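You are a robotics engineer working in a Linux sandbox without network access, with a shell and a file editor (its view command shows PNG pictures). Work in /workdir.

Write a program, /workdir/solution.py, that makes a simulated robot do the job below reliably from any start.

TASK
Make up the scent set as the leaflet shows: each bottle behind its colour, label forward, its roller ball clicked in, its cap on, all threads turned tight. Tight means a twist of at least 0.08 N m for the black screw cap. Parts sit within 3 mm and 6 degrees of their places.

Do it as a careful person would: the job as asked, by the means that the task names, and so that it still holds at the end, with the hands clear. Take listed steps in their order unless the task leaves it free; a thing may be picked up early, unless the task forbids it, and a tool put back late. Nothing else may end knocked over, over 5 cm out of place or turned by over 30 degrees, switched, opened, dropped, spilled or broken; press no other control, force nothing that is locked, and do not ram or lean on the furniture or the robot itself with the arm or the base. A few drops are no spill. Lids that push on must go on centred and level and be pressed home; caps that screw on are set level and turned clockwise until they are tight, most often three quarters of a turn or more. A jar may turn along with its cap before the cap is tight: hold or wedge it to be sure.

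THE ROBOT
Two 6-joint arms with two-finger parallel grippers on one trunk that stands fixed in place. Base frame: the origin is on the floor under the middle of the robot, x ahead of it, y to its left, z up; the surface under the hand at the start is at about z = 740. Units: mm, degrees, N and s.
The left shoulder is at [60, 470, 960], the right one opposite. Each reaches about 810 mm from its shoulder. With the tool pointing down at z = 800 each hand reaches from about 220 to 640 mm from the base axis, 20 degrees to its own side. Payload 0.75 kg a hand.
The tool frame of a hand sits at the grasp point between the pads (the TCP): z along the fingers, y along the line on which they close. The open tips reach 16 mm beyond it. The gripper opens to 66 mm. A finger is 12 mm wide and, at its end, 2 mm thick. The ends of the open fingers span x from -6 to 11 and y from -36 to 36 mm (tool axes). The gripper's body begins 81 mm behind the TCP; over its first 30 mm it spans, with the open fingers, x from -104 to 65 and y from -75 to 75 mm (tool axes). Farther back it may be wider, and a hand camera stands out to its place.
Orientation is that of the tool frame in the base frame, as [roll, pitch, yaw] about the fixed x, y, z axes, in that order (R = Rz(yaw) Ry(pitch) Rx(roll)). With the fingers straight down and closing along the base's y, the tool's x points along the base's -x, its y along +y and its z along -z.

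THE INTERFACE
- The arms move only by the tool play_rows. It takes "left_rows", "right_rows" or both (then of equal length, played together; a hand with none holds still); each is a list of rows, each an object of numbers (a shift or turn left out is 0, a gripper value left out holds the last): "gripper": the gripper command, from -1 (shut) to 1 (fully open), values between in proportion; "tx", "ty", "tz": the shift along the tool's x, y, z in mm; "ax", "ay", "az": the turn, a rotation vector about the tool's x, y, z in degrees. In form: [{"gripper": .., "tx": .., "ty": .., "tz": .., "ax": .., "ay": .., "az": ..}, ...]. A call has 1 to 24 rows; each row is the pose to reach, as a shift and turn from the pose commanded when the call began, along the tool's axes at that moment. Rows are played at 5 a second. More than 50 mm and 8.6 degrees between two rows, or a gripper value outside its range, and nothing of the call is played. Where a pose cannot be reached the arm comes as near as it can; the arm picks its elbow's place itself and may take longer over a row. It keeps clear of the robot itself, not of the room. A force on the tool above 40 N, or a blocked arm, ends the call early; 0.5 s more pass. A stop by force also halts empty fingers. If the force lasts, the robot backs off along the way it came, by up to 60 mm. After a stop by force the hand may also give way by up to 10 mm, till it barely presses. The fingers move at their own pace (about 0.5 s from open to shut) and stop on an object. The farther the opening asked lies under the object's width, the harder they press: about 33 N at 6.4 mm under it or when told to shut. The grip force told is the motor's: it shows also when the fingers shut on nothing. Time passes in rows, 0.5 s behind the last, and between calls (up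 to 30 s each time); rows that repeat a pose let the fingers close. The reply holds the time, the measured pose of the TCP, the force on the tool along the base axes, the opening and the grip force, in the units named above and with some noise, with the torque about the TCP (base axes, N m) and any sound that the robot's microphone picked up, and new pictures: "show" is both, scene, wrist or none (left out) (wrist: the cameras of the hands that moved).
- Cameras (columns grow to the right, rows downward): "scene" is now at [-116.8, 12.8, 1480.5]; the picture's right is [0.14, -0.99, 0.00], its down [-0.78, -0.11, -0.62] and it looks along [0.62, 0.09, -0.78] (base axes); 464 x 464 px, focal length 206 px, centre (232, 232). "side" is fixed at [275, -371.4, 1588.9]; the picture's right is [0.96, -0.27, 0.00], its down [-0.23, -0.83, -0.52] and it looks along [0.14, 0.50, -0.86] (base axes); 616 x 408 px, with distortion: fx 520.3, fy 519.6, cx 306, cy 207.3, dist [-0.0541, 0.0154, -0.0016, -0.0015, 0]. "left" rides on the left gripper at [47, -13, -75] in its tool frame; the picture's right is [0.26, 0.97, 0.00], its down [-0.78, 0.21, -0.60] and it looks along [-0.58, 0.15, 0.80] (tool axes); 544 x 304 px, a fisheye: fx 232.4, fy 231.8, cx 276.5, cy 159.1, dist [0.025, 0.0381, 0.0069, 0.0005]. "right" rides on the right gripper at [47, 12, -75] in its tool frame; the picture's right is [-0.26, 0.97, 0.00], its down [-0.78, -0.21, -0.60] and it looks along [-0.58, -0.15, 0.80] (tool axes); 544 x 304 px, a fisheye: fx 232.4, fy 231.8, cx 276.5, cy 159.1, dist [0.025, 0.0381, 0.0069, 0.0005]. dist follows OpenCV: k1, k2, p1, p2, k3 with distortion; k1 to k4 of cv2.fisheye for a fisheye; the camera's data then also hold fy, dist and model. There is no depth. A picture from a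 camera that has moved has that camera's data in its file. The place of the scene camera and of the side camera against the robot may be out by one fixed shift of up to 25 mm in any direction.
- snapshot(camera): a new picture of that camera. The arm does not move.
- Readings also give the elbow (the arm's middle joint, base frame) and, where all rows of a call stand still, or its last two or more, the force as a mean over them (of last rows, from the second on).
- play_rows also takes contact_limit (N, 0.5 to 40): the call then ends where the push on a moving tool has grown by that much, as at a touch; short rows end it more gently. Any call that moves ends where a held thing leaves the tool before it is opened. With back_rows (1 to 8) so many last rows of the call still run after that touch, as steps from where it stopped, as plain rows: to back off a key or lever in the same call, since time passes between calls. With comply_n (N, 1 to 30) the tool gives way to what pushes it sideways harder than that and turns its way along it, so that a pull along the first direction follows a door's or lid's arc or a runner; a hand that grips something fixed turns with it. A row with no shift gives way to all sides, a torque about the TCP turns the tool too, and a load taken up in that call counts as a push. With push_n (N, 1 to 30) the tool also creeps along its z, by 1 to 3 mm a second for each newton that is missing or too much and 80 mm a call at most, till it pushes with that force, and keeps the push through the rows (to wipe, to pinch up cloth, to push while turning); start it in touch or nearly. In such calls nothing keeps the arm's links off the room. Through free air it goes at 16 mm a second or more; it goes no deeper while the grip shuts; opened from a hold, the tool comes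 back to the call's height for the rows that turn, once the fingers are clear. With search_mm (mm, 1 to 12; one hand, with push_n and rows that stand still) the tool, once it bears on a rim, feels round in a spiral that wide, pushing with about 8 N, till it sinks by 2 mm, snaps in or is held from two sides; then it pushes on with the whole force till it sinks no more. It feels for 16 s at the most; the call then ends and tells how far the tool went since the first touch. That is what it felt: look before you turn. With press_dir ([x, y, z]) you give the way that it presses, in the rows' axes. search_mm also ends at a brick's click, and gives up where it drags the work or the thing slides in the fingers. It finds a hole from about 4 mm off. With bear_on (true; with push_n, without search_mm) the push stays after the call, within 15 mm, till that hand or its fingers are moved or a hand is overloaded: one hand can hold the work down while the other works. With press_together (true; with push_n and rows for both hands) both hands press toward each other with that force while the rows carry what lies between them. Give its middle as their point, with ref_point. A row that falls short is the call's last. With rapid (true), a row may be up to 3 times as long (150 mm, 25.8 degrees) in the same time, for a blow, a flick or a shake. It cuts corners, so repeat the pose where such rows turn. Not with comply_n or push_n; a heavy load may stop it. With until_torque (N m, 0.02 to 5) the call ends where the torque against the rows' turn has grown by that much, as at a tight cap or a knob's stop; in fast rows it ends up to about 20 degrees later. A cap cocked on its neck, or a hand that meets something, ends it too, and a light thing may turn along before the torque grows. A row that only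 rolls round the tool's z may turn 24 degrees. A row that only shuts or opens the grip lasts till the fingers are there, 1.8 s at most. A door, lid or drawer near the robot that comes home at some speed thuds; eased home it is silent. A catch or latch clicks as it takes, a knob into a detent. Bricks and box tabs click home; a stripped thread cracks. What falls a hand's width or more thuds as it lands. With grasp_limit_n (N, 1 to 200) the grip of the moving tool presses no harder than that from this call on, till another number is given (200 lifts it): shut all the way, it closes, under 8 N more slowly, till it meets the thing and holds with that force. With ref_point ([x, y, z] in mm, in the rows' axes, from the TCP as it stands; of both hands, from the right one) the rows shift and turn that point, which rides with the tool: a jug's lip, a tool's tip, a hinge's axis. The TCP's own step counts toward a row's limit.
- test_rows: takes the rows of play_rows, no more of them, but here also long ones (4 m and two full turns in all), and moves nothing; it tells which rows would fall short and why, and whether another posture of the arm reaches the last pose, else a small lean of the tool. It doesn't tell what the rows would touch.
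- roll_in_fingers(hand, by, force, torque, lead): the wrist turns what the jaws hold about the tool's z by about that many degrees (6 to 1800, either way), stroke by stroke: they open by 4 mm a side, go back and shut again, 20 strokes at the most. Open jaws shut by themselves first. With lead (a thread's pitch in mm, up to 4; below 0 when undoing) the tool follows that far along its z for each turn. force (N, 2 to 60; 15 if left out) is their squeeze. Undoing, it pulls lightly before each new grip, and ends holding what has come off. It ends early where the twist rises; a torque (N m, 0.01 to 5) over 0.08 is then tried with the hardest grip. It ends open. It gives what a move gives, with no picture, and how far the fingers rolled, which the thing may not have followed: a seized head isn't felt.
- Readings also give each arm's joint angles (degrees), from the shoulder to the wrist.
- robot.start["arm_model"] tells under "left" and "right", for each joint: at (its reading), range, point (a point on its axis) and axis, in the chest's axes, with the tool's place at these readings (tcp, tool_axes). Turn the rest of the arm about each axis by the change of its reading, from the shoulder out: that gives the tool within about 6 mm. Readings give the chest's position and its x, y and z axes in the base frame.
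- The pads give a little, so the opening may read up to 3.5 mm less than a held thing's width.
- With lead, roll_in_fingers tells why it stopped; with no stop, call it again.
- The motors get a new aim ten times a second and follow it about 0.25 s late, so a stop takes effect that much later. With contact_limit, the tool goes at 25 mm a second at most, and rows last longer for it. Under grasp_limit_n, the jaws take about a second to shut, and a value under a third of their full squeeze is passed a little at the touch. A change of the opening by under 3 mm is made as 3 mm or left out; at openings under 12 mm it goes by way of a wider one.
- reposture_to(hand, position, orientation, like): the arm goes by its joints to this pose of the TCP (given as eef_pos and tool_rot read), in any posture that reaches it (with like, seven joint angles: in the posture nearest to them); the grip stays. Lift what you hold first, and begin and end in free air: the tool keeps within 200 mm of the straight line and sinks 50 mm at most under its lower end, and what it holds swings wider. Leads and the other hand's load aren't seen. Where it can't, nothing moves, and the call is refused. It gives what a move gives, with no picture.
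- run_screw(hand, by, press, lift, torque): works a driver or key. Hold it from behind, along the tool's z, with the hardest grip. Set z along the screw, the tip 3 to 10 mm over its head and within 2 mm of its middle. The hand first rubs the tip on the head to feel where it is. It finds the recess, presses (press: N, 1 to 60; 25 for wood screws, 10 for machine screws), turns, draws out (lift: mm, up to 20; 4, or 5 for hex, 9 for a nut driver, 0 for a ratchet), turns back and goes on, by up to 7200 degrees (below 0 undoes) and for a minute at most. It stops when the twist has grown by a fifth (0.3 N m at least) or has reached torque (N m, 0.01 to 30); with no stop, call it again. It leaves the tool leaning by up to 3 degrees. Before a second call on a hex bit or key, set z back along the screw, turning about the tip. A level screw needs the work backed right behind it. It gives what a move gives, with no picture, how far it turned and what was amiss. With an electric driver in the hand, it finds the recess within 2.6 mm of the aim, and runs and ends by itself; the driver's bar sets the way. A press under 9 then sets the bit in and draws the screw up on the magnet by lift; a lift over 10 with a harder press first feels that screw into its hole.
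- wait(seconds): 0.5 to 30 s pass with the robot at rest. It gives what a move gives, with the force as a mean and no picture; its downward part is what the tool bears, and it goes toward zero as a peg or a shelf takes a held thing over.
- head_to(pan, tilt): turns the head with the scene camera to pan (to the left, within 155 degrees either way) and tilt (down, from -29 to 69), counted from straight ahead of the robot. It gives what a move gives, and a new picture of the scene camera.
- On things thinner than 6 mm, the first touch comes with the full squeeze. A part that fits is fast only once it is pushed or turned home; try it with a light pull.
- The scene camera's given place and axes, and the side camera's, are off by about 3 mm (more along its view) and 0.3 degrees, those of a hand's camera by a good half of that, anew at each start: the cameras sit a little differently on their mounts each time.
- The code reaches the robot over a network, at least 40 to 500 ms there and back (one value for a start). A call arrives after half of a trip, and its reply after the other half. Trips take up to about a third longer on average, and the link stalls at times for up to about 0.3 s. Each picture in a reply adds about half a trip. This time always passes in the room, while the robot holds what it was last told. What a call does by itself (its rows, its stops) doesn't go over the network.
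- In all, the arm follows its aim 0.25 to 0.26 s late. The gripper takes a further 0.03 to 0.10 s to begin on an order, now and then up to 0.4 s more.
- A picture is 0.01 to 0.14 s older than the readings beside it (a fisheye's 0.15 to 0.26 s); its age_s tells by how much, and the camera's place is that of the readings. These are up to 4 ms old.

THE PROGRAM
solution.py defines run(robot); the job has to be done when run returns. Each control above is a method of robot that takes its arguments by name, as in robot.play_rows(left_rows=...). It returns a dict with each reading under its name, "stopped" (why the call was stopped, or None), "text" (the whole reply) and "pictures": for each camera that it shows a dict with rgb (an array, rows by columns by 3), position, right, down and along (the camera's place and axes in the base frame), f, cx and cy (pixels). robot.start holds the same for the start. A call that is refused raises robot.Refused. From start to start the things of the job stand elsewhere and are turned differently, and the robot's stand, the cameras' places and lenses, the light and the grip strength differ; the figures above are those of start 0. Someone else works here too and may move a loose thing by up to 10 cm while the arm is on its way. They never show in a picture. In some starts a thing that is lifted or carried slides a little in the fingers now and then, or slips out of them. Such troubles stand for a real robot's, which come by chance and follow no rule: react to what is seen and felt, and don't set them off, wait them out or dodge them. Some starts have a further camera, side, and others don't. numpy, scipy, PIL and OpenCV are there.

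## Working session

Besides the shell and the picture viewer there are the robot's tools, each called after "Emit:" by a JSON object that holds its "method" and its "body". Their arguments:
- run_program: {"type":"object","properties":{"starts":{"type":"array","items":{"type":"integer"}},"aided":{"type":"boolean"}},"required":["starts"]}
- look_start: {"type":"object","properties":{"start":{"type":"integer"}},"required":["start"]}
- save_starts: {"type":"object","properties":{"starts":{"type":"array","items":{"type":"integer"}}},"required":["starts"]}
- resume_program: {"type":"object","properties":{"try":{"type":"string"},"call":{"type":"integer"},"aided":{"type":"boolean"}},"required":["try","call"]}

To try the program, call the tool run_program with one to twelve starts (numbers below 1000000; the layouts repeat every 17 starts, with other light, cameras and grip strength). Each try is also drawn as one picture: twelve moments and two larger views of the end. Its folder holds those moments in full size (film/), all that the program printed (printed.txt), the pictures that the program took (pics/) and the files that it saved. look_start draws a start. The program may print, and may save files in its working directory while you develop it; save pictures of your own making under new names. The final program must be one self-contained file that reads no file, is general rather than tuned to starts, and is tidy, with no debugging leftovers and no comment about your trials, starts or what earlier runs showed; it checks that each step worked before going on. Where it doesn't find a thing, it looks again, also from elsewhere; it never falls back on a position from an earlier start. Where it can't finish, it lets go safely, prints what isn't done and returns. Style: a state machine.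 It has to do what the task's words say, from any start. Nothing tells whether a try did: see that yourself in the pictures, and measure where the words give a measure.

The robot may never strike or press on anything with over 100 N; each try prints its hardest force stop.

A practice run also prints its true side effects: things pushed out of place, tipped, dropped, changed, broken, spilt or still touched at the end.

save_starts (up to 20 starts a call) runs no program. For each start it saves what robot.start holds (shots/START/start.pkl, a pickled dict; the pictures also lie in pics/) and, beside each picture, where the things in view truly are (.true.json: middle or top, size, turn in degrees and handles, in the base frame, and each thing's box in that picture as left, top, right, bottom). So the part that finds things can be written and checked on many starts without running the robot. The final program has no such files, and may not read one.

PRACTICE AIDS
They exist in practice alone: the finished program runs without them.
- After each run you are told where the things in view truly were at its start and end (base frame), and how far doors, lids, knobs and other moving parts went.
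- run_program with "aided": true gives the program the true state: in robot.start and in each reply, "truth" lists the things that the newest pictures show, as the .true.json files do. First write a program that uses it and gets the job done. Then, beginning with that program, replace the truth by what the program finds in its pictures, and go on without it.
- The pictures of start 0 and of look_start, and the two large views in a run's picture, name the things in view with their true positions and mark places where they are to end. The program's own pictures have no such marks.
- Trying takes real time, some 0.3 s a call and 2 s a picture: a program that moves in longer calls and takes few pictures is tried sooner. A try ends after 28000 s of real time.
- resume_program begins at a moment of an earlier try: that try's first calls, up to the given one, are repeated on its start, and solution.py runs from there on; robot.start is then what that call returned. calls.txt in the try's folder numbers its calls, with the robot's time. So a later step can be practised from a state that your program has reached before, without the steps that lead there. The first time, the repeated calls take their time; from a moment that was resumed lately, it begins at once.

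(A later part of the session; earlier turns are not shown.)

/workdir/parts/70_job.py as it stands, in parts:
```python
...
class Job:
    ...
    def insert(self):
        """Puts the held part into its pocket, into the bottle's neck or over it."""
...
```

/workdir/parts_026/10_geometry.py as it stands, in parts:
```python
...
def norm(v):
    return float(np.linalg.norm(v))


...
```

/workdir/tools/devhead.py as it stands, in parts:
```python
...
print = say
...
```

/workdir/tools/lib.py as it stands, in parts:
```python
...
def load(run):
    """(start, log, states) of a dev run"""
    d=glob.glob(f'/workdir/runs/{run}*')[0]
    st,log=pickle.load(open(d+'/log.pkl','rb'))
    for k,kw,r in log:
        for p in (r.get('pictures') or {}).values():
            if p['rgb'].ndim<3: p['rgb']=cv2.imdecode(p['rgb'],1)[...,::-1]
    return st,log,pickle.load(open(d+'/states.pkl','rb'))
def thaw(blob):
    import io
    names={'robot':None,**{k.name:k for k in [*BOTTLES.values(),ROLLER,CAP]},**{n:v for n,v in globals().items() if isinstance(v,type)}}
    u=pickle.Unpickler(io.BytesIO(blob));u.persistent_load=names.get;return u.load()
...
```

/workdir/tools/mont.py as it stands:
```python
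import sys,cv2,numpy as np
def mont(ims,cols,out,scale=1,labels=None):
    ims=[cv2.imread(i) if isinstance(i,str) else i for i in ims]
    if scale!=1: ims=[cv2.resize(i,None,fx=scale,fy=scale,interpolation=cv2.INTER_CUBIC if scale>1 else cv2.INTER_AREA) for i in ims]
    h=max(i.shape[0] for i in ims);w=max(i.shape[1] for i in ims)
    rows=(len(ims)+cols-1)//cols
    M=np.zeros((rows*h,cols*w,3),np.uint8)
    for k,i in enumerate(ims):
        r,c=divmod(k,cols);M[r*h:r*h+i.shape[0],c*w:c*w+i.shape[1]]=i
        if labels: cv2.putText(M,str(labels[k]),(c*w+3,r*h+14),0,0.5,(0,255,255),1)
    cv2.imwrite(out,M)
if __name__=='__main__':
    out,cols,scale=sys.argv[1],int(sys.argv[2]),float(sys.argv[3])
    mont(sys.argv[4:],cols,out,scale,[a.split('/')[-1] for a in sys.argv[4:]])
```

```bash
cd /workdir && cat parts/40_shapes.py parts/55_parts.py
```

```text
# ---------------------------------------------------------------- the shapes of things

def box(length, width, bottom, top):
    return np.array([[x * length / 2, y * width / 2, z] for x in (-1, 1) for y in (-1, 1) for z in (bottom, top)])


def rounded_box(width, height, radius):
    ways = unit([way for way in itertools.product((0, 1, 2), repeat=3) if max(way) == 2])
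    core = box(width - 2 * radius, width - 2 * radius, radius, height - radius)
    return np.vstack([corner + radius * ways * np.sign(corner - core.mean(0)) for corner in core])


def taper(*sections):
    return np.array([[x, y, z] for z, xs, ys in sections for x in xs for y in ys], float)


def ring(radius, z, count=24):
    angles = np.arange(count) * 2 * np.pi / count
    return np.c_[radius * np.cos(angles), radius * np.sin(angles), np.full(count, z)]


def turned(*profile):
    """The corners of a round body, from (radius, height) pairs."""
    return np.vstack([ring(radius, z) for radius, z in profile])


def rectangle(centre, a, b, spacing=3.0, corner=2.0):
    """Points along a rectangle with the half sides a and b, short of its corners, with tangents and outward ways."""
    points, tangents, outward = [], [], []
    for along, across in ((a, b), (a, -b), (b, a), (b, -a)):
        half = norm(along) - corner
        for t in np.linspace(-half, half, max(2, round(2 * half / spacing) + 1)):
            points.append(centre + across + unit(along) * t)
            tangents.append(unit(along))
            outward.append(unit(across))
    return np.array(points), np.array(tangents), np.array(outward)


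def circle(radius, z, count=24):
    outward = ring(1, 0, count)
    return ring(radius, z, count), np.cross(Z, outward), outward


class Shape:
    """Convex bodies and flat markings, each with the cue that ends at its outline."""

    def __init__(self, bodies, markings=()):
        self.bodies = bodies  # (corners, cue)
        self.markings = markings  # (points, tangents, outward ways, cue, the normal of their face)

    def corners(self, T):
        return [apply(T, corners) for corners, _ in self.bodies]

    def outlined_by(self, cue):
        return Shape([(corners, old and cue) for corners, old in self.bodies], self.markings)

    def edges(self, T, eye, spacing):
        """The visible edges as (points, normals, cue)."""
        bodies, edges = self.corners(T), []
        for corners, (_, cue) in zip(bodies, self.bodies):
            if cue:
                points, normals = silhouette(corners, eye, spacing)
                keep = np.ones(len(points), bool)
                for other in bodies:
                    if other is not corners:
                        keep &= ~covered_by(other, eye, points, 0.3)
                edges.append((points[keep], normals[keep], cue))
        for points, tangents, outward, cue, face in self.markings:
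            points = apply(T, points)
            keep = unit(eye - points) @ (T[:3, :3] @ face) > 0.25
            normals = unit(np.cross(points - eye, tangents @ T[:3, :3].T))
            normals *= np.sign(np.sum(normals * (outward @ T[:3, :3].T), axis=1, keepdims=True))
            edges.append((points[keep], normals[keep], cue))
        return [edge for edge in edges if len(edge[0])]

    def measure(self, view, T, reach, free, spacing=None, sunk=0.0):
        """The edge points that were found, their normals and offsets, and how many were in sight.

        sunk is how much of the shape's foot is hidden in a hole.
        """
        spacing = spacing or 2.5 * norm(T[:3, 3] - view.eye) / view.focal[0]
        points, normals, offsets, in_sight = [np.empty((0, 3))], [np.empty((0, 3))], [np.empty(0)], 0
        for P, N, cue in self.edges(T, view.eye, spacing):
            offset, visible, found = view.find_edges(P, N, cue, reach, free)
            shown = (P - T[:3, 3]) @ T[:3, 2] > (sunk - 0.3 if sunk else -np.inf)
            found &= shown
            points.append(P[found])
            normals.append(N[found])
            offsets.append(offset[found])
            in_sight += int(np.sum(visible & shown | found))
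        return np.vstack(points), np.vstack(normals), np.concatenate(offsets), in_sight

    def fit(self, T, sights, spread, reaches=(8, 4, 2, 2), about=None, sunk=0.0):
        """Fits the pose to the sights, each a view and its free pixels; spread is how far off T may be.

        Returns the pose and the share of the edges in sight that agree with it.
        """
        pivot = pose(T[:3, 3] if about is None else about)
        prior, change, now = np.diag(np.square(np.maximum(spread, 0.01))), np.zeros(6), T
        for reach in reaches:
            rows, offsets, in_sight = [], [], 0
            for view, free in sights:
                points, normals, offset, count = self.measure(view, now, reach, free, sunk=sunk)
                rows.append(twist_rows(view, points, normals, pivot[:3, 3] + change[:3]))
                offsets.append(offset)
                in_sight += count
            rows, offsets = np.vstack(rows), np.concatenate(offsets)
            step, _ = robust_step(rows, offsets, reach / 4, prior, change)
            change += step
            now = nudged(pivot, change) @ inverse(pivot) @ T
        return now, np.sum(np.abs(offsets - rows @ step) < 1.2) / max(in_sight, 16)


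class Solid:
    """A box with rounded upright edges, as a thing to keep clear of. Its origin lies on its z axis."""

    def __init__(self, T, length, width, bottom, top, corner=0.0):
        self.back, self.corner = inverse(T @ pose(Z * (bottom + top) / 2)), corner
        self.half = np.array([length / 2 - corner, width / 2 - corner, (top - bottom) / 2])
        self.centre, self.radius = inverse(self.back)[:3, 3], norm([length, width, top - bottom]) / 2

    def distance(self, points):
        d = np.abs(apply(self.back, points)) - self.half
        side = np.linalg.norm(np.maximum(d[..., :2], 0), axis=-1) + np.minimum(d[..., :2].max(-1), 0) - self.corner
        return np.hypot(np.maximum(side, 0), np.maximum(d[..., 2], 0)) + np.minimum(np.maximum(side, d[..., 2]), 0)


FINGER = [taper((16, (-1.5, 8.5), (0, 2)), (-35, (-19.4, 18.9), (4.8, 23.6))),  # tool axes; y from the tip's inner face
          taper((-35, (-19.4, 18.9), (4.8, 23.6)), (-43, (-23, 25), (5.5, 27)), (-66, (-31, 29), (7, 28)))]

COLOURS = ("pink", "green", "purple", "orange")  # along the block, as the leaflet shows
STEPS = ("standing it in its pocket", "clicking its roller ball in", "screwing its cap tight")
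TIGHT = 0.22  # the wrist's twist in N m that leaves, beyond its own friction, well over the 0.08 N m that is asked for
TABLE_Z = 740.0
WORKPLACE = (265.0, -25.0)  # where both hands reach all of the block's pockets

BOARD_DEPTH, BOARD_LENGTH, BOARD_HEIGHT = 190.0, 600.0, 12.0
BOARD = Shape([(box(BOARD_DEPTH, BOARD_LENGTH, -BOARD_HEIGHT, 0), "blue")])  # origin on its top; x away from the robot
RACK_ON_BOARD, RACK_LENGTH, RACK_WIDTH, RACK_HEIGHT = pose([0, -180, 0]), 174.0, 30.0, 11.0

BLOCK_LENGTH, BLOCK_WIDTH, BLOCK_HEIGHT, POCKET_DEPTH = 232.0, 72.0, 34.0, 24.0
POCKETS = {colour: np.array([(i - 1.5) * 55, 9, 0]) for i, colour in enumerate(COLOURS)}
PATCHES = {colour: np.array([(i - 1.5) * 55, -22.2, 0]) for i, colour in enumerate(COLOURS)}
BLOCK = Shape([(box(BLOCK_LENGTH, BLOCK_WIDTH, -BLOCK_HEIGHT, 0), None)],  # origin on its top; its front is -y
              [(*rectangle(POCKETS[c], X * 15.05, Y * 15.05), "shade", Z) for c in COLOURS]
              + [(*rectangle(PATCHES[c], X * 15.4, Y * 7.05, corner=4), c, Z) for c in COLOURS]
              + [(*rectangle(np.zeros(3), X * BLOCK_LENGTH / 2, Y * BLOCK_WIDTH / 2, 8), "white", Z)])


@dataclass(eq=False)
class Kind:
    """One kind of part. Its origin is the middle of its foot and its z points up its axis."""

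    name: str
    shape: Shape
    cue: str
    count: int
    height: float
    radius: float
    aliases: list  # the changes of pose that leave its outline as it is
    pinches: tuple  # the heights at which the fingers may take it, the best first
    steepest: int  # how far the tool may lean from its axis while it is put in place
    level: float  # how far its place lies above the pocket's floor
    depth: float  # how far above its place it meets the rim that it has to pass
    drop: float  # how far it sinks without force once it has passed that rim
    overhead: float  # how far above its place it is held for a look at that place
    hidden: float  # how much of its foot is out of sight in its place

    @property
    def round(self):
        return len(self.aliases) < 4


NECK_TOP, SHOULDER, PLUG = 75.0, 62.0, 8.0


def bottle(colour):
    shape = Shape([(rounded_box(28, SHOULDER, 3), "like " + colour),  # its label is on the -y face
                   (turned((8.5, SHOULDER), (8.5, 74.5), (8, NECK_TOP)), "like " + colour)],
                  [(*circle(5.9, NECK_TOP), "shade", Z)])
    return Kind(f"{colour} bottle", shape, colour, count=1, height=NECK_TOP, radius=14.0,
                aliases=[upright(np.zeros(3), yaw) for yaw in (0, 90, 180, 270)],
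                pinches=(46.0,), steepest=36, level=0.0, depth=POCKET_DEPTH, drop=7.0, overhead=46.0, hidden=40.0)


BOTTLES = {colour: bottle(colour) for colour in COLOURS}
ROLLER = Kind("roller ball", Shape([(turned((4.2, 0), (5.55, 1.6), (5.55, PLUG)), "plain"),
                                    (turned((8, PLUG), (8, 17.6), (5, 21)), "plain"),
                                    (turned((4.6, 21), (3.5, 22.6), (2, 23.6), (0.1, 24)), None)]),
              "white", count=4, height=24.0, radius=8.0, aliases=[pose()],
              pinches=(13.5, 15.0, 16.0), steepest=48, level=NECK_TOP - PLUG, depth=PLUG, drop=6.6, overhead=40.0, hidden=PLUG)
CAP = Kind("cap", Shape([(turned((12.9, 0), (12.9, 31.8), (11.7, 33)), "black")]),
           "black", count=4, height=33.0, radius=12.7, aliases=[pose(), pose(Z * 33, rot(Y * 180))],
           pinches=(18.0,), steepest=24, level=NECK_TOP - 12.5, depth=12.5, drop=5.0, overhead=54.0, hidden=0.0)
LABEL_POINTS = np.array([[x, -14, z] for x in np.linspace(-8, 8, 5) for z in np.linspace(33, 53, 6)])
MOUTH_POINTS = np.vstack([ring(2.5, 0, 8), ring(5.5, 0, 16), ring(11.2, 0, 24)])  # first the opening, then its rim


# ---------------------------------------------------------------- the small parts

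class Part:
    """A bottle, roller ball or cap whose pose is known. It moves with the estimate of the thing that it is tied to."""

    def __init__(self, kind, T):
        self.kind, self._local, self._poses, self._base = kind, T, {"room": pose()}, "room"
        self.votes = np.zeros(len(kind.aliases))  # for each of the poses that share its outline
        self.fast = False  # whether it is seated, clicked in or screwed tight
        self.snags = 0  # how often a step with it has gone wrong

    @property
    def T(self):
        return self._poses[self._base] @ self._local

    @T.setter
    def T(self, T):
        self._local = inverse(self._poses[self._base]) @ T

    def tie_to(self, poses, name):
        self._local, self._poses, self._base = inverse(poses[name]) @ self.T, poses, name

    @property
    def middle(self):
        return apply(self.T, Z * self.kind.height / 2)

    @property
    def tilt(self):
        return angle_between(self.T[:3, 2], Z)

    @property
    def corners(self):
        return self.kind.shape.corners(self.T)

    @property
    def sure(self):
        """Whether it is known which face bears the label, or which end is open."""
        return len(self.votes) == 1 or self.votes[0] - self.votes[1:].max() > 0.6

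    def skewed(self, angle):
        """Its pose when turned about the vertical through the place where it is pinched."""
        pivot = pose(apply(self.T, Z * self.kind.pinches[0]))
        return spun(pivot, angle) @ inverse(pivot) @ self.T

    def marks(self):
        """For each alias, the middle of the face that would bear the label or the opening, and that face's normal."""
        middle, normal = (np.zeros(3), -Z) if self.kind is CAP else (np.array([0, -14, 43]), -Y)
        return [(apply(self.T @ alias, middle), (self.T @ alias)[:3, :3] @ normal) for alias in self.kind.aliases]

    def read_marks(self, view, free):
        """Lets a view vote on where the label or the opening is, and renames the axes to suit."""
        if len(self.votes) == 1:
            return
        for i, (alias, (middle, normal)) in enumerate(zip(self.kind.aliases, self.marks())):
            facing = unit(view.eye - middle) @ normal
            points = apply(self.T @ alias, MOUTH_POINTS if self.kind is CAP else LABEL_POINTS)
            seen = view.sample(free, points) > 0
            if facing < 0.27 or seen.mean() < 0.7 or norm(view.eye - middle) > 280:
                continue
            if self.kind is CAP:
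                inner, rim = np.split(view.sample(view.value, points), 2)
                evidence = (0.47 - np.median(inner) / max(np.median(rim), 0.01)) / 0.12
            else:
                evidence = (0.18 - np.median(view.sample(view.saturation, points)[seen])) / 0.07
            self.votes[i] += np.clip(evidence, -1, 1) * min(1, facing / 0.5)
        best = int(np.argmax(self.votes))
        self.T, self.votes = self.T @ self.kind.aliases[best], np.roll(self.votes, -best)

    def solids(self):
        kind = self.kind
        if kind is ROLLER:
            return [Solid(self.T, 16, 16, PLUG, 23, 8), Solid(self.T, 11, 11, 0, PLUG, 5.5)]
        if kind is CAP:
            return [Solid(self.T, 26, 26, 0, kind.height, 13)]
        return [Solid(self.T, 28, 28, 0, SHOULDER, 3), Solid(self.T, 17, 17, SHOULDER, NECK_TOP, 8.5)]


class Bench:
    """What is known of everything on the table."""

    def __init__(self, survey):
        self.survey, self.loose = survey, []
        self.stacks = {colour: [] for colour in COLOURS}  # the parts that are in place, from the bottle upwards

    @property
    def board(self):
        return self.survey.poses["board"]

    @property
    def block(self):
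        return self.survey.poses["block"]

    @property
    def placed(self):
        return [part for stack in self.stacks.values() for part in stack]

    @property
    def parts(self):
        return self.loose + self.placed

    def missing(self, kind):
        return kind.count - sum(part.kind is kind for part in self.parts)

    def add(self, part, colour=None):
        """Takes note of a part that lies loose, or that is in its place for this colour."""
        part.tie_to(self.survey.poses, "block" if colour else "board")
        (self.stacks[colour] if colour else self.loose).append(part)

    def forget(self, part):
        for parts in [self.loose, *self.stacks.values()]:
            if part in parts:
                parts.remove(part)

    def place_for(self, kind, colour):
        """Where a part of this colour's bottle belongs."""
        return self.block @ pose(POCKETS[colour] + Z * (kind.level - POCKET_DEPTH))

    def ground(self, points, bare=False):
        """The height of the surface under these points, without the block if bare, and whether that is the rack."""
        def over(T, length, width):
            return np.all(np.abs(apply(inverse(T), points)[..., :2]) < [length / 2, width / 2], axis=-1)
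        rack = over(self.board @ RACK_ON_BOARD, RACK_LENGTH, RACK_WIDTH)
        z = np.where(over(self.board, BOARD_DEPTH + 4, BOARD_LENGTH + 4), self.board[2, 3], TABLE_Z) + rack * RACK_HEIGHT
        return np.where(over(self.block, BLOCK_LENGTH, BLOCK_WIDTH) & (not bare), self.block[2, 3], z), rack

    def rest_pose(self, kind, middle, heading=None):
        """The pose of a part that stands with its middle over this point, or lies there with its top to the heading."""
        z, in_rack = self.ground(np.asarray(middle, float))
        if heading is None:
            return upright([middle[0], middle[1], z - PLUG * (in_rack and kind is ROLLER)])
        return pose([middle[0], middle[1], z + kind.radius], rot(Z * heading) @ rot(Y * 90)) @ pose(-Z * kind.height / 2)

    def sights(self, part, views, held=()):
        """The views that are near enough to the part, each with the pixels where nothing known stands before it."""
        sights = []
        for view in views:
            distance = norm(part.middle - view.eye)
            if distance < 360 and view.sample(view.free, np.vstack(part.corners)).any():
                bodies = [corners for other in self.parts if norm(other.middle - part.middle) > 14
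                          and norm(other.middle - view.eye) < distance + 5 for corners in other.corners] + list(held)
                if part.middle[2] < self.block[2, 3] - 5 and self._behind_block(view.eye, part.middle):
                    bodies += BLOCK.corners(self.block)
                sights.append((view, view.free_of(bodies)))
        return sights

    def _behind_block(self, eye, point):
        ray = np.linspace(point, eye, 60)
        solid = Solid(self.block, BLOCK_LENGTH, BLOCK_WIDTH, -BLOCK_HEIGHT, 0)
        return solid.distance(ray).min() < solid.distance(point) - 1

    def fit_resting(self, part, sights, doubt, reaches=(8, 4, 2, 2)):
        """Fits a part that stands or lies. Returns its pose and how well it agrees with the pictures."""
        lying = part.tilt > 45
        spread = [doubt, doubt, 1.0, 1.0 * lying, 1.0 * lying, 15 * (lying or not part.kind.round)]
        sunk = self.ground(part.middle)[0] - part.T[2, 3]
        return part.kind.shape.fit(part.T, sights, spread, reaches, part.middle, sunk * (sunk > 4))

    def search(self, kind, views):
        """The loose parts of a kind that these views show and that are not known yet, the surest first."""
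        found = []
        for seed in self._seeds(kind, views):
            if any(norm((part.middle - seed)[:2]) < part.kind.radius + 3 for part in self.parts + [f[1] for f in found]):
                continue
            score, part = self._explain(kind, seed, views)
            if score > 0.55:
                found.append((score, part))
        fresh = []
        for _, part in sorted(found, key=lambda item: -item[0]):
            if all(min(s.distance(part.middle) for s in other.solids()) > 0.6 * kind.radius for other in self.parts + fresh):
                fresh.append(part)
        return fresh

    def _seeds(self, kind, views, cell=3.0):
        """The places where the kind's cue gathers, in all views at once."""
        x, y = np.meshgrid(np.arange(-360, BOARD_DEPTH / 2 + 25, cell), np.arange(-450, 420, cell))
        grid = apply(self.board, np.stack([x, y, 0 * x], -1))
        ground, in_rack = self.ground(grid)
        known = [corners for part in self.parts for corners in part.corners]
        frees = [view.free_of(known + (BLOCK.corners(self.block) if kind is ROLLER else [])) for view in views]
        seeds = []
        for height in {kind.radius, 0.5 * kind.height if kind.round else 50.0}:
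            grid[..., 2] = ground + height - PLUG / 2 * in_rack * (kind is ROLLER)
            votes, seen = 0.0, 0.3
            for view, free in zip(views, frees):
                weight = view.sample(free, grid) * (np.linalg.norm(grid - view.eye, axis=-1) < 360)
                votes, seen = votes + view.sample(view.cue(kind.cue), grid) * weight, seen + weight
            votes = (votes / seen * (grid[..., 0] > 170)).astype(np.float32)
            votes = cv2.GaussianBlur(votes, (0, 0), 0.5 * kind.radius / cell) - cv2.GaussianBlur(votes, (0, 0), 2 * kind.radius / cell)
            peaks = (votes > 0.12) & (votes == cv2.dilate(votes, np.ones((5, 5), np.uint8)))
            seeds += zip(votes[peaks], grid[peaks])
        return [seed for _, seed in sorted(seeds, key=lambda item: -item[0])[:8 + 4 * kind.count]]

    def _explain(self, kind, seed, views):
        """The standing or lying part near a seed that fits the views best, with its score."""
        sights = self.sights(Part(kind, self.rest_pose(kind, seed)), views)
        standing = [self.rest_pose(kind, seed) @ pose(R=rot(Z * yaw)) for yaw in ([0] if kind.round else [0, 30, 60])]
        lying = [self.rest_pose(kind, seed, heading) for heading in range(0, 180 if kind is CAP else 360, 30)]
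        best = (0.0, None)
        for guesses in (standing, lying) if sights else ():
            rough = [self.fit_resting(Part(kind, T), sights, 8, (10, 5)) for T in guesses]
            for T, _ in sorted(rough, key=lambda item: -item[1])[:3]:
                T, score = self.fit_resting(Part(kind, T), sights, 4, (4, 2, 2))
                best = max(best, (score * (self._filled(Part(kind, T), sights) > 0.45), Part(kind, T)), key=lambda item: item[0])
            if best[0] > 0.8:
                break
        return best

    @staticmethod
    def _filled(part, sights):
        """How much of the part's inside shows its cue."""
        kind = part.kind
        heights = (10, 16) if kind is ROLLER else np.linspace(0.15, 0.8, 4) * kind.height
        points = apply(part.T, np.vstack([ring(0.75 * kind.radius, z, 8) for z in heights]))
        seen = [view.sample(view.cue(kind.cue), points)[view.sample(free, points) > 0] for view, free in sights]
        return float(np.concatenate(seen).mean()) if sum(map(len, seen)) else 0.0
```

```bash
cd /workdir && cat tools/lib.py | head -70; cat tools/pics.py | head -40
```

```text
import pickle,sys,time,types,glob,json,os
sys.path.insert(0,'/workdir/tools')
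from mont import mont
for _f in sorted(glob.glob('/workdir/parts/*.py')):
    exec(compile(open(_f).read(),_f,'exec'))
np.set_printoptions(precision=2,suppress=True,linewidth=170)
def fake(n): return types.SimpleNamespace(start=pickle.load(open(f'/workdir/shots/{n}/start.pkl','rb')))
def truth(n):
    out=[]
    for f in sorted(glob.glob(f'/workdir/shots/{n}/pics/*.true.json')):
        for t in json.load(open(f))['things']:
            if not any(o['name']==t['name'] and o['centre']==t['centre'] for o in out): out.append(t)
    return out
def canvas(view,s=2,gain=None):
    im=view.rgb[...,::-1].astype(np.float32)
    im=np.clip(im*(gain or min(2.5,0.6/view.exposure)),0,255).astype(np.uint8)
    return cv2.resize(im,None,fx=s,fy=s,interpolation=cv2.INTER_CUBIC)
def dots(im,view,P,col=(0,0,255),s=2,r=0):
    for p in (view.project(np.asarray(P,float))+0.5)*s-0.5:
        x,y=int(round(p[0])),int(round(p[1]))
        if 0<=x<im.shape[1] and 0<=y<im.shape[0]:
            if r: cv2.circle(im,(x,y),r,col,-1)
            else: im[y,x]=col
def draw(im,view,shape,T,col=(0,0,255),s=2,sp=1.0,r=0):
    for P,N,c in shape.edges(T,view.eye,sp): dots(im,view,P,col,s,r)
def kept(run):
    out=[]
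    for k in pickle.load(open(glob.glob(f'/workdir/runs/{run}*/keep.pkl')[0],'rb')):
        v=View(k['picture']);v.T=k['T'];v.tag=k['tag'];v.toolT=k['tool'];v.width=k['width'];v.truth=k['truth'];out.append(v)
    return out
def crop(im,view,P,half,s):
    c=((view.project(np.array(P,float))+.5)*s).astype(int)
    im=cv2.copyMakeBorder(im,600,600,600,600,0);return im[c[1]+600-half:c[1]+600+half,c[0]+600-half:c[0]+600+half].copy()
def replay(n,run='010'):
    """views of a survey run, with the run's final calibration"""
    d=glob.glob(f'/workdir/runs/{run}_start{n}')[0]
    st,log=pickle.load(open(d+'/log.pkl','rb'));P,cal=pickle.load(open(d+'/survey.pkl','rb'))
    r=types.SimpleNamespace(start=st);arms={s:Arm(r,s) for s in('left','right')}
    for a,(o,e) in zip(arms.values(),cal): a.offsets,a.eye=o,e
    V=[];tr=list(st['truth'])
    for k,kw,d in log:
        if 'time' in d:
            for a in arms.values(): a.read(d)
        if k=='snapshot':
            c=kw['camera'];V.append(View(d['pictures'][c],arms.get(c)))
            for t in d['truth']:
                if 'centre' in t and not any(o['name']==t['name'] and norm(np.array(o['centre'])-t['centre'])<5 for o in tr): tr.append(t)
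    g=(P['block'][:3,3]-[t for t in tr if 'marble' in t['name']][0]['centre'])*[1,1,0]
    for t in tr: t['p']=np.array(t['centre'])+g
    return r,arms,P,V,tr
def showfit(shape,T,view,free,s=4,half=140,floor=-1e9):
    im=canvas(view,s);im[cv2.resize(free,None,fx=s,fy=s,interpolation=0)==0]//=2
    for P,N,c in shape.edges(T,view.eye,2.5*norm(T[:3,3]-view.eye)/view.focal[0]):
        off,vis,f=view.find_edges(P,N,c,2,free);ok=f&(abs(off)<1)&(P[:,2]>floor)
        for m,col in((ok,(0,255,0)),(f&~ok,(0,255,255)),(vis&~f,(0,0,255))):
            if m.any(): dots(im,view,P[m],col,s,1)
    return crop(im,view,np.vstack(shape.corners(T)).mean(0)[None][0],half,s)
def load(run):
    """(start, log, states) of a dev run"""
    d=glob.glob(f'/workdir/runs/{run}*')[0]
    st,log=pickle.load(open(d+'/log.pkl','rb'))
    for k,kw,r in log:
        for p in (r.get('pictures') or {}).values():
            if p['rgb'].ndim<3: p['rgb']=cv2.imdecode(p['rgb'],1)[...,::-1]
    return st,log,pickle.load(open(d+'/states.pkl','rb'))
def thaw(blob):
    import io
    names={'robot':None,**{k.name:k for k in [*BOTTLES.values(),ROLLER,CAP]},**{n:v for n,v in globals().items() if isinstance(v,type)}}
    u=pickle.Unpickler(io.BytesIO(blob));u.persistent_load=names.get;return u.load()
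def job_at(run,call):
# pics.py RUN_START call... [RUN_START call...] : crops of the hand pictures round the fingertips, with the truth nearby
import sys; sys.path.insert(0,'/workdir/tools')
from lib import *
ims=[];full=os.environ.get('FULL')
for c in sys.argv[1:]:
    if '_' in c: st,log,S=load(c);name=c[9:];continue
    c=int(c);k,kw,d=log[c-1];cam=kw['camera'];im=np.ascontiguousarray(d['pictures'][cam]['rgb'][...,::-1])
    im=np.clip(im*min(2.5,110/im.mean()),0,255).astype(np.uint8)
    im=im if full else cv2.resize(im[50:190,216:336],None,fx=2.6,fy=2.6,interpolation=cv2.INTER_CUBIC)
    cv2.putText(im,f'{name}:{c}',(4,18),0,.6,(0,0,255),2);ims.append(im)
    p=np.array([r for _,_,r in log[:c] if cam+'_eef_pos' in r][-1][cam+'_eef_pos']) if cam!='scene' else None
    if p is not None and not os.environ.get('Q'): print(c,[(t['name'][:6],[int(x) for x in t['centre']],t.get('tilt')) for t in d.get('truth',[]) if 'centre' in t and 'marble' not in t['name'] and norm((t['centre']-p)[:2])<35])
n=3 if full else 6
while len(ims)>n and len(ims)%n: ims.append(ims[0]*0)
cv2.imwrite('/workdir/v/a.png',np.vstack([np.hstack(ims[i:i+n]) for i in range(0,len(ims),n)]))
```

```bash
cd /workdir && sed -n 70,120p tools/lib.py; cat > tools/mk_stack.py <<'E'
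# dataset of the looks at a roller ball or cap that sits on its bottle
import sys; sys.path.insert(0,'/workdir/tools')
from lib import *
import re
out=[]
for d in sorted(sum([glob.glob(f'/workdir/runs/{r}_*') for r in sys.argv[1:]],[])):
    run=os.path.basename(d);st,log,S=load(run)
    for line in open(d+'/out.txt'):
        m=re.match(r'\[(\d+)\]\s+stack (roller ball|cap) (\S+) \[(.*)\]',line)
        if not m: continue
        c=int(m[1]);s=[x for x in S if x[0]<c][-1]
        tr=log[c-1][2].get('truth',[])
        j=thaw(s[2])
        b=[t for t in tr if t['name'].startswith(j.colour)]
        if not b: continue
        b=np.array(b[0]['centre'])
        near=[t for t in tr if ('roller' if m[2]!='cap' else 'screw') in t['name'] and norm((t['centre']-b)[:2])<12]
        t=(np.array(near[0]['centre'])-b-[0,0,42], near[0].get('tilt')) if near else None
        out.append((run,c,s[1],j.colour,m[2],float(m[3]),np.array(m[4].split(),float),t))
pickle.dump(out,open('/workdir/v/stack.pkl','wb'))
for o in out:
    if o[4]!='cap' and o[2]=='click_roller' and o[0][:3]=='028': print(o[0][9:],o[1],o[3],o[5],o[6],o[7])
E
python3 tools/mk_stack.py 026 028 | head -60
```

```text
def job_at(run,call):
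    st,log,S=load(run);return thaw([s for s in S if s[0]<=call][-1][2]),log
def view_at(job,log,call):
    """the View of the snapshot that was call number `call` (1-based)"""
    for k,kw,d in log[max(0,call-3):call]:
        if 'left_eef_pos' in d:
            for a in job.arms: a.read(d)
    k,kw,d=log[call-1];c=kw['camera'];return View(d['pictures'][c],dict(zip(('left','right'),job.arms)).get(c))
def joint_log(run,side):
    """per call of that arm: (call, rows, command, reading, reply)"""
    st,log,S=load(run);arm=Arm(types.SimpleNamespace(start=st),side);C=arm.forward(arm.reading);cq=arm.reading.copy();out=[]
    for i,(k,kw,d) in enumerate(log):
        if side+'_rows' not in kw: continue
        r=kw[side+'_rows'][-1];C=C@pose([r.get(x,0) for x in('tx','ty','tz')],rot([r.get(x,0) for x in('ax','ay','az')]));arm.read(d)
        if d['stopped']: C=arm.forward(arm.reading)
        cq=arm.refine(C,arm.reading);out.append((i+1,len(kw[side+'_rows']),cq,arm.reading.copy(),d))
    return out
def held_views(kind):
    for o in pickle.load(open(f'/workdir/v/held_{kind}.pkl','rb')):
        job=thaw(o['blob']);job.hand.arm.read(o['read']);pic=dict(o['pic']);pic['rgb']=cv2.imdecode(pic['rgb'],1)[...,::-1]
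        yield o,job,View(pic,job.hand.arm)
def sheet(ims,n,path='/workdir/v/a.png'):
    ims=list(ims)
    while len(ims)>n and len(ims)%n: ims.append(ims[0]*0)
    cv2.imwrite(path,np.vstack([np.hstack(ims[i:i+n]) for i in range(0,len(ims),n)]))
def shot_view(arm,shot):
    arm.read(shot[1]);pic=dict(shot[2]);pic['rgb']=cv2.imdecode(pic['rgb'],1)[...,::-1];return View(pic,arm)
189 218 pink 0.97 [-1.44 -0.43  2.35] (array([0., 0., 0.]), 0)
189 246 green 0.91 [-1.46 -0.65  2.14] (array([0., 0., 0.]), 0)
189 276 purple 1.0 [-1.69 -0.51 -1.74] (array([0., 0., 0.]), 0)
189 295 orange 1.0 [-0.59 -1.02 -1.27] (array([0., 0., 1.]), 0)
189 304 orange 1.0 [-0.58 -1.1  -2.57] (array([ 0.,  0., -1.]), 0)
191 259 pink 0.97 [ 0.21 -0.39 -1.37] (array([0., 0., 0.]), 0)
191 281 green 0.84 [ 0.1  -0.07 -0.83] (array([0., 0., 0.]), 0)
191 309 purple 0.91 [ 0.36 -0.4   1.69] (array([0., 0., 0.]), 0)
191 333 orange 0.94 [-0.15  0.19  2.77] (array([0., 0., 1.]), 0)
191 347 orange 0.94 [-0.07  0.6   1.  ] (array([0., 0., 0.]), 0)
193 263 pink 1.0 [ 0.37 -0.36 -1.48] (array([0., 0., 0.]), 0)
193 288 green 0.94 [ 0.64 -0.06 -0.74] (array([0., 0., 0.]), 0)
193 307 purple 0.91 [ 0.22 -0.83  1.99] (array([0., 0., 1.]), 0)
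193 319 purple 0.91 [-0.02 -0.88  1.48] (array([0., 0., 0.]), 0)
193 349 orange 0.94 [ 0.47 -0.12  1.57] (array([1., 0., 1.]), 0)
193 366 orange 0.85 [-0.11 -0.41  1.6 ] (array([ 0.,  0., -1.]), 0)
196 243 pink 1.0 [ 0.06 -0.16 -0.81] (array([0., 0., 0.]), 0)
196 272 green 1.0 [ 0.47  0.35 -1.04] (array([0., 0., 0.]), 0)
196 297 purple 1.0 [ 0.13  0.44 -0.38] (array([0., 0., 0.]), 0)
196 319 orange 0.91 [-0.19  0.55  0.13] (array([ 0., -1.,  1.]), 0)
196 331 orange 0.88 [0.13 0.76 0.16] (array([0., 0., 0.]), 0)
201 282 pink 0.97 [-1.54  0.07  1.41] (array([0., 0., 0.]), 0)
201 303 green 0.87 [-1.22 -0.68  0.33] (array([0., 0., 0.]), 0)
201 324 purple 0.97 [-1.35 -0.11 -1.52] (array([0., 0., 0.]), 0)
201 352 orange 1.0 [-0.22 -0.34 -1.58] (array([0., 0., 0.]), 0)
202 276 pink 0.84 [-1.61  0.16  1.39] (array([0., 0., 0.]), 0)
202 300 green 0.87 [-1.64 -0.78  0.89] (array([0., 0., 0.]), 0)
202 319 purple 0.9 [-0.26 -0.73 -0.99] (array([0., 0., 1.]), 0)
202 333 purple 0.85 [-0.07  0.47 -0.13] (array([0., 1., 1.]), 0)
202 336 purple 0.67 [-0.8   0.01  3.27] (array([0., 1., 1.]), 0)
202 347 purple 0.69 [-1.01 -0.19 -1.08] (array([0., 0., 0.]), 0)
202 365 orange 0.9 [-0.24 -0.43 -0.47] (array([0., 0., 1.]), 0)
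202 378 orange 1.0 [-0.18 -0.98 -0.81] (array([0., 0., 1.]), 0)
202 381 orange 0.69 [-1.01  0.02  0.28] (array([0., 0., 1.]), 0)
202 392 orange 0.72 [-1.02  0.03 -0.57] (array([ 0.,  0., -1.]), 0)
```

```bash
cd /workdir && grep -h HEARD runs/02[3-8]_*/out.txt | sed 's/^[^ ]* //' | sort | uniq -c; python3 - <<'E'
import re,glob
for f in sorted(glob.glob('/workdir/runs/028_*/out.txt')):
    seqs=[];last=-5
    for l in open(f):
        m=re.match(r'\[(\d+)\]\s+twist (\S+) (\S+)',l)
        if m:
            c=int(m[1])
            if c!=last+1: seqs.append([])
            seqs[-1].append(m[3]);last=c
    print(f[-16:-8],' | '.join(' '.join(s) for s in seqs)[:400])
E
```

```text
      1 HEARD pop, thud, thud, thud, thud
     63 HEARD snap
      3 HEARD thud
      1 HEARD thud, thud
      1 HEARD thud, thud, thud
      1 HEARD thud, thud, thud, thud
start189 0.36 0.49 | 0.23 0.38 | 0.12 0.05 0.31 0.31 | 0.07 0.31 0.46
start191 0.26 0.43 | -0.02 0.19 0.26 | 0.05 0.24 0.12 0.12 0.24 | 0.14 0.19 0.23 0.42
start193 0.18 0.43 | 0.14 0.38 | 0.15 0.16 0.24 0.15 0.26 | 0.06 0.29 0.26
start196 0.02 0.12 0.24 0.36 | -0.02 0.16 0.26 0.22 | 0.05 0.27 0.29 | 0.09 0.13 0.26 0.35
start201 0.06 0.24 0.34 | 0.18 0.29 | 0.11 0.35 | 0.07 0.36 0.4
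start202 0.25 0.35 | 0.19 0.36 | 0.29 0.25 | 0.15 0.24 0.33
```

```bash
cd /workdir && cat parts/30_vision.py parts/50_survey.py
```

```text
# ---------------------------------------------------------------- pictures

HUES = {"blue": (216, 17, 0.2), "green": (145, 38, 0.2), "purple": (260, 26, 0.19),  # middle, spread, least saturation
        "pink": (336, 28, 0.15), "orange": (24, 16, 0.55), "wood": (33, 16, 0.22)}
TINTS = {"like pink": (0.52, 0.32, 0.39), "like green": (0.2, 0.42, 0.27), "like purple": (0.3, 0.23, 0.45),
         "like orange": (0.57, 0.33, 0.14)}


def camera_pose(picture):
    axes = np.array([picture["right"], picture["down"], picture["along"]]).T
    return pose(picture["position"], Rotation.from_matrix(axes).as_matrix())


def white_balance(picture):
    """The gains that make the bright, nearly colourless things in a picture grey."""
    colour = cv2.GaussianBlur(picture["rgb"].astype(np.float32) / 255, (0, 0), 1.5)
    hue, saturation, value = cv2.split(cv2.cvtColor(colour, cv2.COLOR_RGB2HSV))
    pale = (saturation < np.where(np.abs(hue - 210) < 40, 0.15, 0.28)) & (value > 0.3) & (value < 0.97)
    if pale.sum() < 300:
        return np.ones(3, np.float32)
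    grey = np.median(colour[pale & (value >= np.percentile(value[pale], 85))], axis=0)
    return grey.mean() / grey


class View:
    """A picture with its camera. Cues are maps of how much each pixel looks like something."""

    def __init__(self, picture, arm=None):
        self.rgb, self.arm = picture["rgb"], arm
        self.focal = np.array([picture["f"], picture.get("fy", picture["f"])])
        self.centre = np.array([picture["cx"], picture["cy"]]) - 0.5
        self.fisheye = picture["dist"] if picture.get("model") == "fisheye" else None
        self.T = camera_pose(picture)
        colour = self.rgb.astype(np.float32) / 255 * (arm.balance if arm else white_balance(picture))
        self.linear = cv2.GaussianBlur(colour ** 2.2, (0, 0), 0.7)
        colour = cv2.GaussianBlur(colour, (0, 0), 0.9)
        self.hue, self.saturation, self.value = cv2.split(cv2.cvtColor(colour, cv2.COLOR_RGB2HSV))
        self.tones = np.log(colour + 0.1) * 1.5
        self._cues = {}
        self.free = np.zeros(self.value.shape, np.uint8)
        self.free[3:-3, 3:-3] = 1
        if arm:
            self.reading = arm.joints_for(self.T @ inverse(arm.mount), arm.reading)
            self.width = arm.width
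            self.refresh()
            self._mask_hand()
        table = (self.cue("wood") > 0.5) & (self.value > 0.15) & (self.free > 0)
        board = (self.cue("blue") > 0.5) & (self.value > 0.15) & (self.free > 0)
        levels = np.r_[self.value[table], 1.2 * self.value[board]]
        self.exposure = float(np.median(levels)) if len(levels) > 200 else 0.5

    def refresh(self):
        """Places a hand's camera by the newest calibration."""
        self.T = self.arm.forward(self.reading + self.arm.offsets) @ self.arm.eye

    def in_hand(self):
        """The same view in the tool's axes."""
        view = copy.copy(self)
        view.T = self.arm.eye
        return view

    @property
    def eye(self):
        return self.T[:3, 3]

    @property
    def tool(self):
        return self.T @ inverse(self.arm.eye)

    def _mask_hand(self):
        rim = np.zeros_like(self.free)
        cv2.circle(rim, tuple(int(c) for c in self.centre), int(1.16 * self.focal[0]), 1, -1)
        fingers = np.zeros_like(self.free)
        for side, piece in itertools.product((-1, 1), FINGER):
            self.paint(fingers, apply(self.tool, (piece + Y * self.width / 2) * [1, side, 1]))
        self.free &= rim & ~cv2.dilate(fingers, np.ones((7, 7), np.uint8))

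    def project(self, points):
        P = (points - self.eye) @ self.T[:3, :3]
        if self.fisheye is None:
            return P[..., :2] / np.maximum(P[..., 2:], 1) * self.focal + self.centre
        off_axis = np.hypot(P[..., 0], P[..., 1]) + 1e-9
        angle = np.minimum(np.arctan2(off_axis, P[..., 2]), 1.7)
        return P[..., :2] * (self._bent(angle) / off_axis)[..., None] * self.focal + self.centre

    def _bent(self, angle):
        k, square = self.fisheye, angle * angle
        return angle * (1 + square * (k[0] + square * (k[1] + square * (k[2] + square * k[3]))))

    def on_level(self, pixels, z):
        """Where the rays through these pixels meet the height z."""
        m = (np.asarray(pixels, float) - self.centre) / self.focal
        if self.fisheye is not None:
            radius = np.linalg.norm(m, axis=-1, keepdims=True) + 1e-9
            angles = np.linspace(0, 1.5, 300)
            m = m * np.tan(np.interp(radius, self._bent(angles), angles)) / radius
        rays = np.concatenate([m, np.ones_like(m[..., :1])], -1) @ self.T[:3, :3].T
        return self.eye + rays * (z - self.eye[2]) / np.minimum(rays[..., 2:], -1e-3)

    def cue(self, name):
        if name not in self._cues:
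            if name in HUES:
                middle, spread, least = HUES[name]
                cue = ramp(np.abs(wrap(self.hue - middle)), spread + 5, spread - 5)
                cue = cue * ramp(self.saturation, least - 0.06, least + 0.06) * ramp(self.value, 0.05, 0.1)
            elif name in TINTS:
                cue = -3 * np.sqrt(3) * (self.tones - np.log(np.array(TINTS[name], np.float32) + 0.1) * 1.5).std(axis=-1)
            elif name == "white":
                cue = ramp(self.saturation, 0.27, 0.15) * ramp(self.value / self.exposure, 0.45, 0.75)
            elif name == "plain":
                cue = -4 * self.saturation
            elif name == "black":
                chroma = self.saturation * self.value / self.exposure
                cue = ramp(self.value / self.exposure, 0.8, 0.6) * ramp(chroma, 0.17, 0.09)
            else:
                cue = -np.log(self.value + 0.03) * 1.5
            self._cues[name] = cue.astype(np.float32)
        return self._cues[name]

    def sample(self, image, points):
        """The image's values at these points in the room; 0 outside the picture."""
        pixels = self.project(points).astype(np.float32)
        blend = cv2.INTER_LINEAR if image.dtype.kind == "f" else cv2.INTER_NEAREST
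        values = cv2.remap(image, pixels.reshape(-1, pixels.shape[-2], 2), None, blend)
        return values.reshape(pixels.shape[:-1] + image.shape[2:])

    def paint(self, mask, corners):
        """Marks the pixels that a convex body covers."""
        points, _ = silhouette(corners, self.eye, 6.0)
        cv2.fillPoly(mask, [np.clip(self.project(points), -2000, 2000).round().astype(np.int32)], 1)

    def free_of(self, bodies):
        """The free pixels that none of these convex bodies covers."""
        covered = np.zeros_like(self.free)
        for corners in bodies:
            self.paint(covered, corners)
        return self.free & ~cv2.dilate(covered, np.ones((5, 5), np.uint8))

    def find_edges(self, points, normals, cue, reach, free):
        """Looks along each normal for the place where a cue ends.

        Returns how far off it lies in pixels, whether it could be seen, and whether it was found.
        """
        pixel = normals * np.linalg.norm(points - self.eye, axis=1, keepdims=True) / self.focal[0]
        steps = np.arange(-reach - 2, reach + 2.01, 0.5)
        line = points[:, None] + pixel[:, None] * steps[:, None]
        visible = self.sample(free, line) > 0
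        profile = self.sample(self.tones if cue == "any" else self.cue(cue), line)
        fall = (profile[:, :-8] + profile[:, 2:-6] - profile[:, 6:-2] - profile[:, 8:]) / 2
        fall = (np.linalg.norm(2 * fall - fall.mean(-1, keepdims=True), axis=-1) if cue == "any" else fall) * (visible[:, :-8] & visible[:, 8:])
        best = np.argmax(fall * np.exp(-0.3 * (steps[4:-4] / reach) ** 2), axis=1)
        rows = np.arange(len(points))
        offset, found = steps[4:-4][best], fall[rows, best] > 0.3
        if reach <= 3:
            offset = offset + self._sharpest(points + pixel * offset[:, None], pixel)
        return offset, visible[:, len(steps) // 2], found

    def _sharpest(self, points, pixel):
        """How far from each point, to a fraction of a pixel, the colour changes fastest."""
        steps = np.arange(-2.5, 2.51, 0.5)
        line = points[:, None] + pixel[:, None] * steps[:, None]
        colours = self.sample(self.linear, line)
        slope = np.einsum("nsc,nc->ns", colours[:, 2:] - colours[:, :-2], colours[:, -2] - colours[:, 1])
        peak, rows = np.argmax(slope[:, 1:-1], axis=1) + 1, np.arange(len(points))
        a, b, c = slope[rows, peak - 1], slope[rows, peak], slope[rows, peak + 1]
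        return steps[1:-1][peak] + 0.5 * np.clip(0.5 * (a - c) / np.minimum(a - 2 * b + c, -1e-12), -1, 1)


def hull_edges(corners, eye):
    """The edges that outline a convex body as seen from the eye, with the outward normals of their sight planes."""
    rays = unit(corners - eye)
    axis = max((-Z, unit(rays.mean(0))), key=lambda a: (rays @ a).min())
    side = unit(np.cross(axis, X if abs(axis[0]) < 0.9 else Y))
    flat = np.c_[rays @ side, rays @ np.cross(axis, side)] / np.maximum(rays @ axis, 1e-3)[:, None]
    order = cv2.convexHull((flat * 1000).astype(np.float32), returnPoints=False).ravel()
    a, b = corners[order], corners[np.roll(order, -1)]
    normals = unit(np.cross(a - eye, b - eye))
    return a, b, -normals * np.sign(normals @ (corners.mean(0) - eye))[:, None]


def silhouette(corners, eye, spacing):
    """Evenly spaced points on a convex body's outline, with their outward normals."""
    a, b, normals = hull_edges(corners, eye)
    lengths = np.linalg.norm(np.cross(b - a, unit((a + b) / 2 - eye)), axis=1) + 1e-9
    ends = np.cumsum(lengths)
    count = max(12, int(ends[-1] / spacing))
    along = (np.arange(count) + 0.5) * ends[-1] / count
    i = np.searchsorted(ends, along)
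    return b[i] + (a - b)[i] * ((ends[i] - along) / lengths[i])[:, None], normals[i]


def covered_by(corners, eye, points, margin):
    """Which points lie, as seen from the eye, within a convex body's outline grown by the margin."""
    return ((points - eye) @ hull_edges(corners, eye)[2].T).max(axis=-1) < margin


def robust_step(rows, offsets, scale, covariance, moved):
    """One step of a fit with a Gaussian prior, from which the fit has moved already. Outliers are given no weight."""
    step = np.zeros(len(covariance))
    prior = np.linalg.inv(covariance)
    for width in (4, 2, 1, 1):
        weights = 1 / (1 + ((offsets - rows @ step) / (scale * width)) ** 2) ** 2 / max(scale, 0.8) ** 2
        information = prior + rows.T @ (rows * weights[:, None])
        step = np.linalg.solve(information, rows.T @ (weights * offsets) - prior @ moved)
    return step, np.linalg.inv(information)


def twist_rows(view, points, normals, origin):
    """How many pixels each edge point moves along its normal for a twist about the origin."""
    pixels = view.focal[0] / np.linalg.norm(points - view.eye, axis=1, keepdims=True)
    return np.c_[normals, np.cross(points - origin, normals) * RAD] * pixels


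# ---------------------------------------------------------------- calibration and the large things

class Survey:
    """A Kalman filter over both arms' joint offsets and camera mounts, the board's pose and the block's pose."""

    SLOTS = {"left": 0, "right": 12, "board": 24, "block": 30}
    JITTER = np.array([0.3, 0.3, 0.3, 0.15, 0.15, 0.1])  # what the arm model leaves unexplained in one picture

    def __init__(self, arms):
        self.arms = arms
        arm = np.array([1.2, 0.6, 0.8, 3, 2, 2.5, 1.7, 1.7, 2.5, 0.2, 0.2, 0.2])
        self.covariance = np.diag(np.r_[arm, arm, np.ones(12)] ** 2)
        self.poses = {}

    def place(self, name, T, spread):
        """Starts afresh with the pose of the board or the block."""
        span = slice(self.SLOTS[name], self.SLOTS[name] + 6)
        self.covariance[span], self.covariance[:, span] = 0, 0
        self.covariance[span, span] = np.diag(np.square(spread))
        self.poses[name] = T

    def doubt(self, name, spread):
        """Allows for the board or the block having moved by about so much."""
        span = slice(self.SLOTS[name], self.SLOTS[name] + 6)
        self.covariance[span, span] += np.diag(np.square(spread))

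    def _rows(self, view, name, T, points, normals):
        arm, first = view.arm, self.SLOTS[view.arm.side]
        rows = np.zeros((len(points), 42))
        about_eye = twist_rows(view, points, normals, view.eye)
        tool = view.tool[:3, :3]
        rows[:, first:first + 6] = -about_eye @ arm.jacobian(view.reading + arm.offsets, view.eye)
        rows[:, first + 6:first + 12] = -about_eye @ block_diag(tool, tool)
        rows[:, self.SLOTS[name]:self.SLOTS[name] + 6] = twist_rows(view, points, normals, T[:3, 3])
        rows[:, 36:] = -twist_rows(view, points, normals, view.tool[:3, 3])
        return rows

    def _state(self, view, change):
        """The camera's pose and the things' poses after a change of the state."""
        arm, first = view.arm, self.SLOTS[view.arm.side]
        offsets, eye = arm.offsets + change[first:first + 6], nudged(arm.eye, change[first + 6:first + 12])
        camera = nudged(arm.forward(view.reading + offsets), change[36:]) @ eye
        return camera, {name: nudged(T, change[self.SLOTS[name]:][:6]) for name, T in self.poses.items()}

    def update(self, view, name, hiding=(), seen_at=None):
        """Fits a hand camera's view of the board or the block, and takes it in if it agrees. Tells whether it did.

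        seen_at is where the thing roughly appears, if that is far from where it is believed to be.
        """
        shape, weight, enough = {"board": (BOARD, 0.5, 0.45), "block": (BLOCK, 1.0, 0.68)}[name]
        prior, change = block_diag(self.covariance, np.diag(self.JITTER ** 2)), np.zeros(42)
        view.refresh()
        free, T = view.free_of(hiding), self.poses[name]
        points, normals = map(np.vstack, list(zip(*shape.edges(T, view.eye, 8.0)))[:2])
        rows = self._rows(view, name, T, points, normals)
        doubt = np.sqrt(np.sum(rows @ prior * rows, axis=1).max())
        if seen_at is not None:
            shift = np.sum((apply(seen_at @ inverse(T), points) - points) * twist_rows(view, points, normals, X)[:, :3], axis=1)
            change, doubt = robust_step(rows, shift, 10.0, prior, change)[0], 4.0
        for reach in [reach for reach in (28, 14, 7) if reach < 5 * doubt] + [4, 2, 2]:
            view.T, poses = self._state(view, change)
            points, normals, offsets, in_sight = shape.measure(view, poses[name], reach, free, 8.0)
            rows = self._rows(view, name, poses[name], points, normals)
            step, posterior = robust_step(rows * weight, offsets * weight, reach / 4, prior, change)
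            change += step
        if np.sum(np.abs(offsets) < 1.2) < enough * max(in_sight, 40) or change @ np.linalg.solve(prior, change) > 70:
            print("rejected", name, np.sum(np.abs(offsets) < 1.2), in_sight, change @ np.linalg.solve(prior, change))
            view.refresh()
            return False
        self._accept(view, change, posterior)
        return True

    def see_fingers(self, view):
        """Learns how the camera sits on its mount from where it sees the empty fingers."""
        arm, first = view.arm, self.SLOTS[view.arm.side] + 6
        prior, change = block_diag(self.covariance, np.diag(self.JITTER ** 2)), np.zeros(42)
        for reach in (10, 6, 3, 2):
            view.T = nudged(arm.eye, change[first:first + 6])
            outlines = [silhouette((FINGER[0] + Y * view.width / 2) * [1, side, 1], view.eye, 3.0) for side in (-1, 1)]
            points, normals = map(np.vstack, zip(*outlines))
            offsets, _, found = view.find_edges(points, normals, "black", reach, np.ones_like(view.free))
            found &= points[:, 2] > -28
            rows = np.zeros((found.sum(), 42))
            rows[:, first:first + 6] = -twist_rows(view, points[found], normals[found], view.eye)
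            step, posterior = robust_step(rows * 0.3, offsets[found] * 0.3, reach / 10, prior, change)
            change += step
        self._accept(view, change, posterior)

    def _accept(self, view, change, posterior):
        view.T, poses = self._state(view, change)
        self.poses.update(poses)
        self.covariance = posterior[:36, :36]
        for arm in self.arms:
            first = self.SLOTS[arm.side]
            arm.offsets, arm.eye = arm.offsets + change[first:first + 6], nudged(arm.eye, change[first + 6:first + 12])


def best_match(view, layers, z, around, radius, yaws, cell, free=None):
    """Searches a level for a flat pattern.

    layers: (cue, [(x, y, length, width, weight)]), later rectangles drawn over earlier ones.
    Returns the best pose and its score, which is 1 for a perfect match that is all in sight.
    """
    size = max(np.hypot(abs(x) + length / 2, abs(y) + width / 2) for _, parts in layers for x, y, length, width, _ in parts)
    half, wide = int(size / cell) + 1, int((size + radius) / cell) + 1
    gx, gy = np.meshgrid(*[np.arange(-wide, wide + 1) * cell] * 2)
    grid = np.stack([around[0] + gx, around[1] + gy, np.full(gx.shape, z)], -1)
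    seen = view.sample(view.free if free is None else free, grid)
    maps = [((2 * view.sample(view.cue(cue), grid) - 1) * seen).astype(np.float32) for cue, _ in layers]
    px, py = np.meshgrid(*[np.arange(-half, half + 1) * cell] * 2)
    best, best_score = None, -np.inf
    for yaw in yaws:
        c, s, _ = direction(yaw)
        u, v = c * px + s * py, c * py - s * px
        score, total = 0, 0
        for image, (_, parts) in zip(maps, layers):
            pattern = np.zeros(px.shape, np.float32)
            for x, y, length, width, weight in parts:
                pattern[(np.abs(u - x) <= length / 2) & (np.abs(v - y) <= width / 2)] = weight
            score = score + cv2.matchTemplate(image, pattern, cv2.TM_CCORR)
            total += np.abs(pattern).sum()
        _, top, _, (i, j) = cv2.minMaxLoc(score / total)
        if top > best_score:
            best, best_score = upright(grid[j + half, i + half], yaw), top
    return best, best_score


BOARD_PATTERN = [("blue", [(0, 0, 250, 660, -1), (0, 0, 190, 600, 1)])]
BLOCK_PATTERN = [("white", [(0, 0, BLOCK_LENGTH + 30, BLOCK_WIDTH + 30, -0.5), (0, 0, BLOCK_LENGTH, BLOCK_WIDTH, 1)]
                  + [(*POCKETS[c][:2], 30, 30, -1) for c in COLOURS] + [(*PATCHES[c][:2], 30, 14, -1) for c in COLOURS])]
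BLOCK_PATTERN += [(c, [(*PATCHES[c][:2], 28, 12, 3)]) for c in COLOURS]
```

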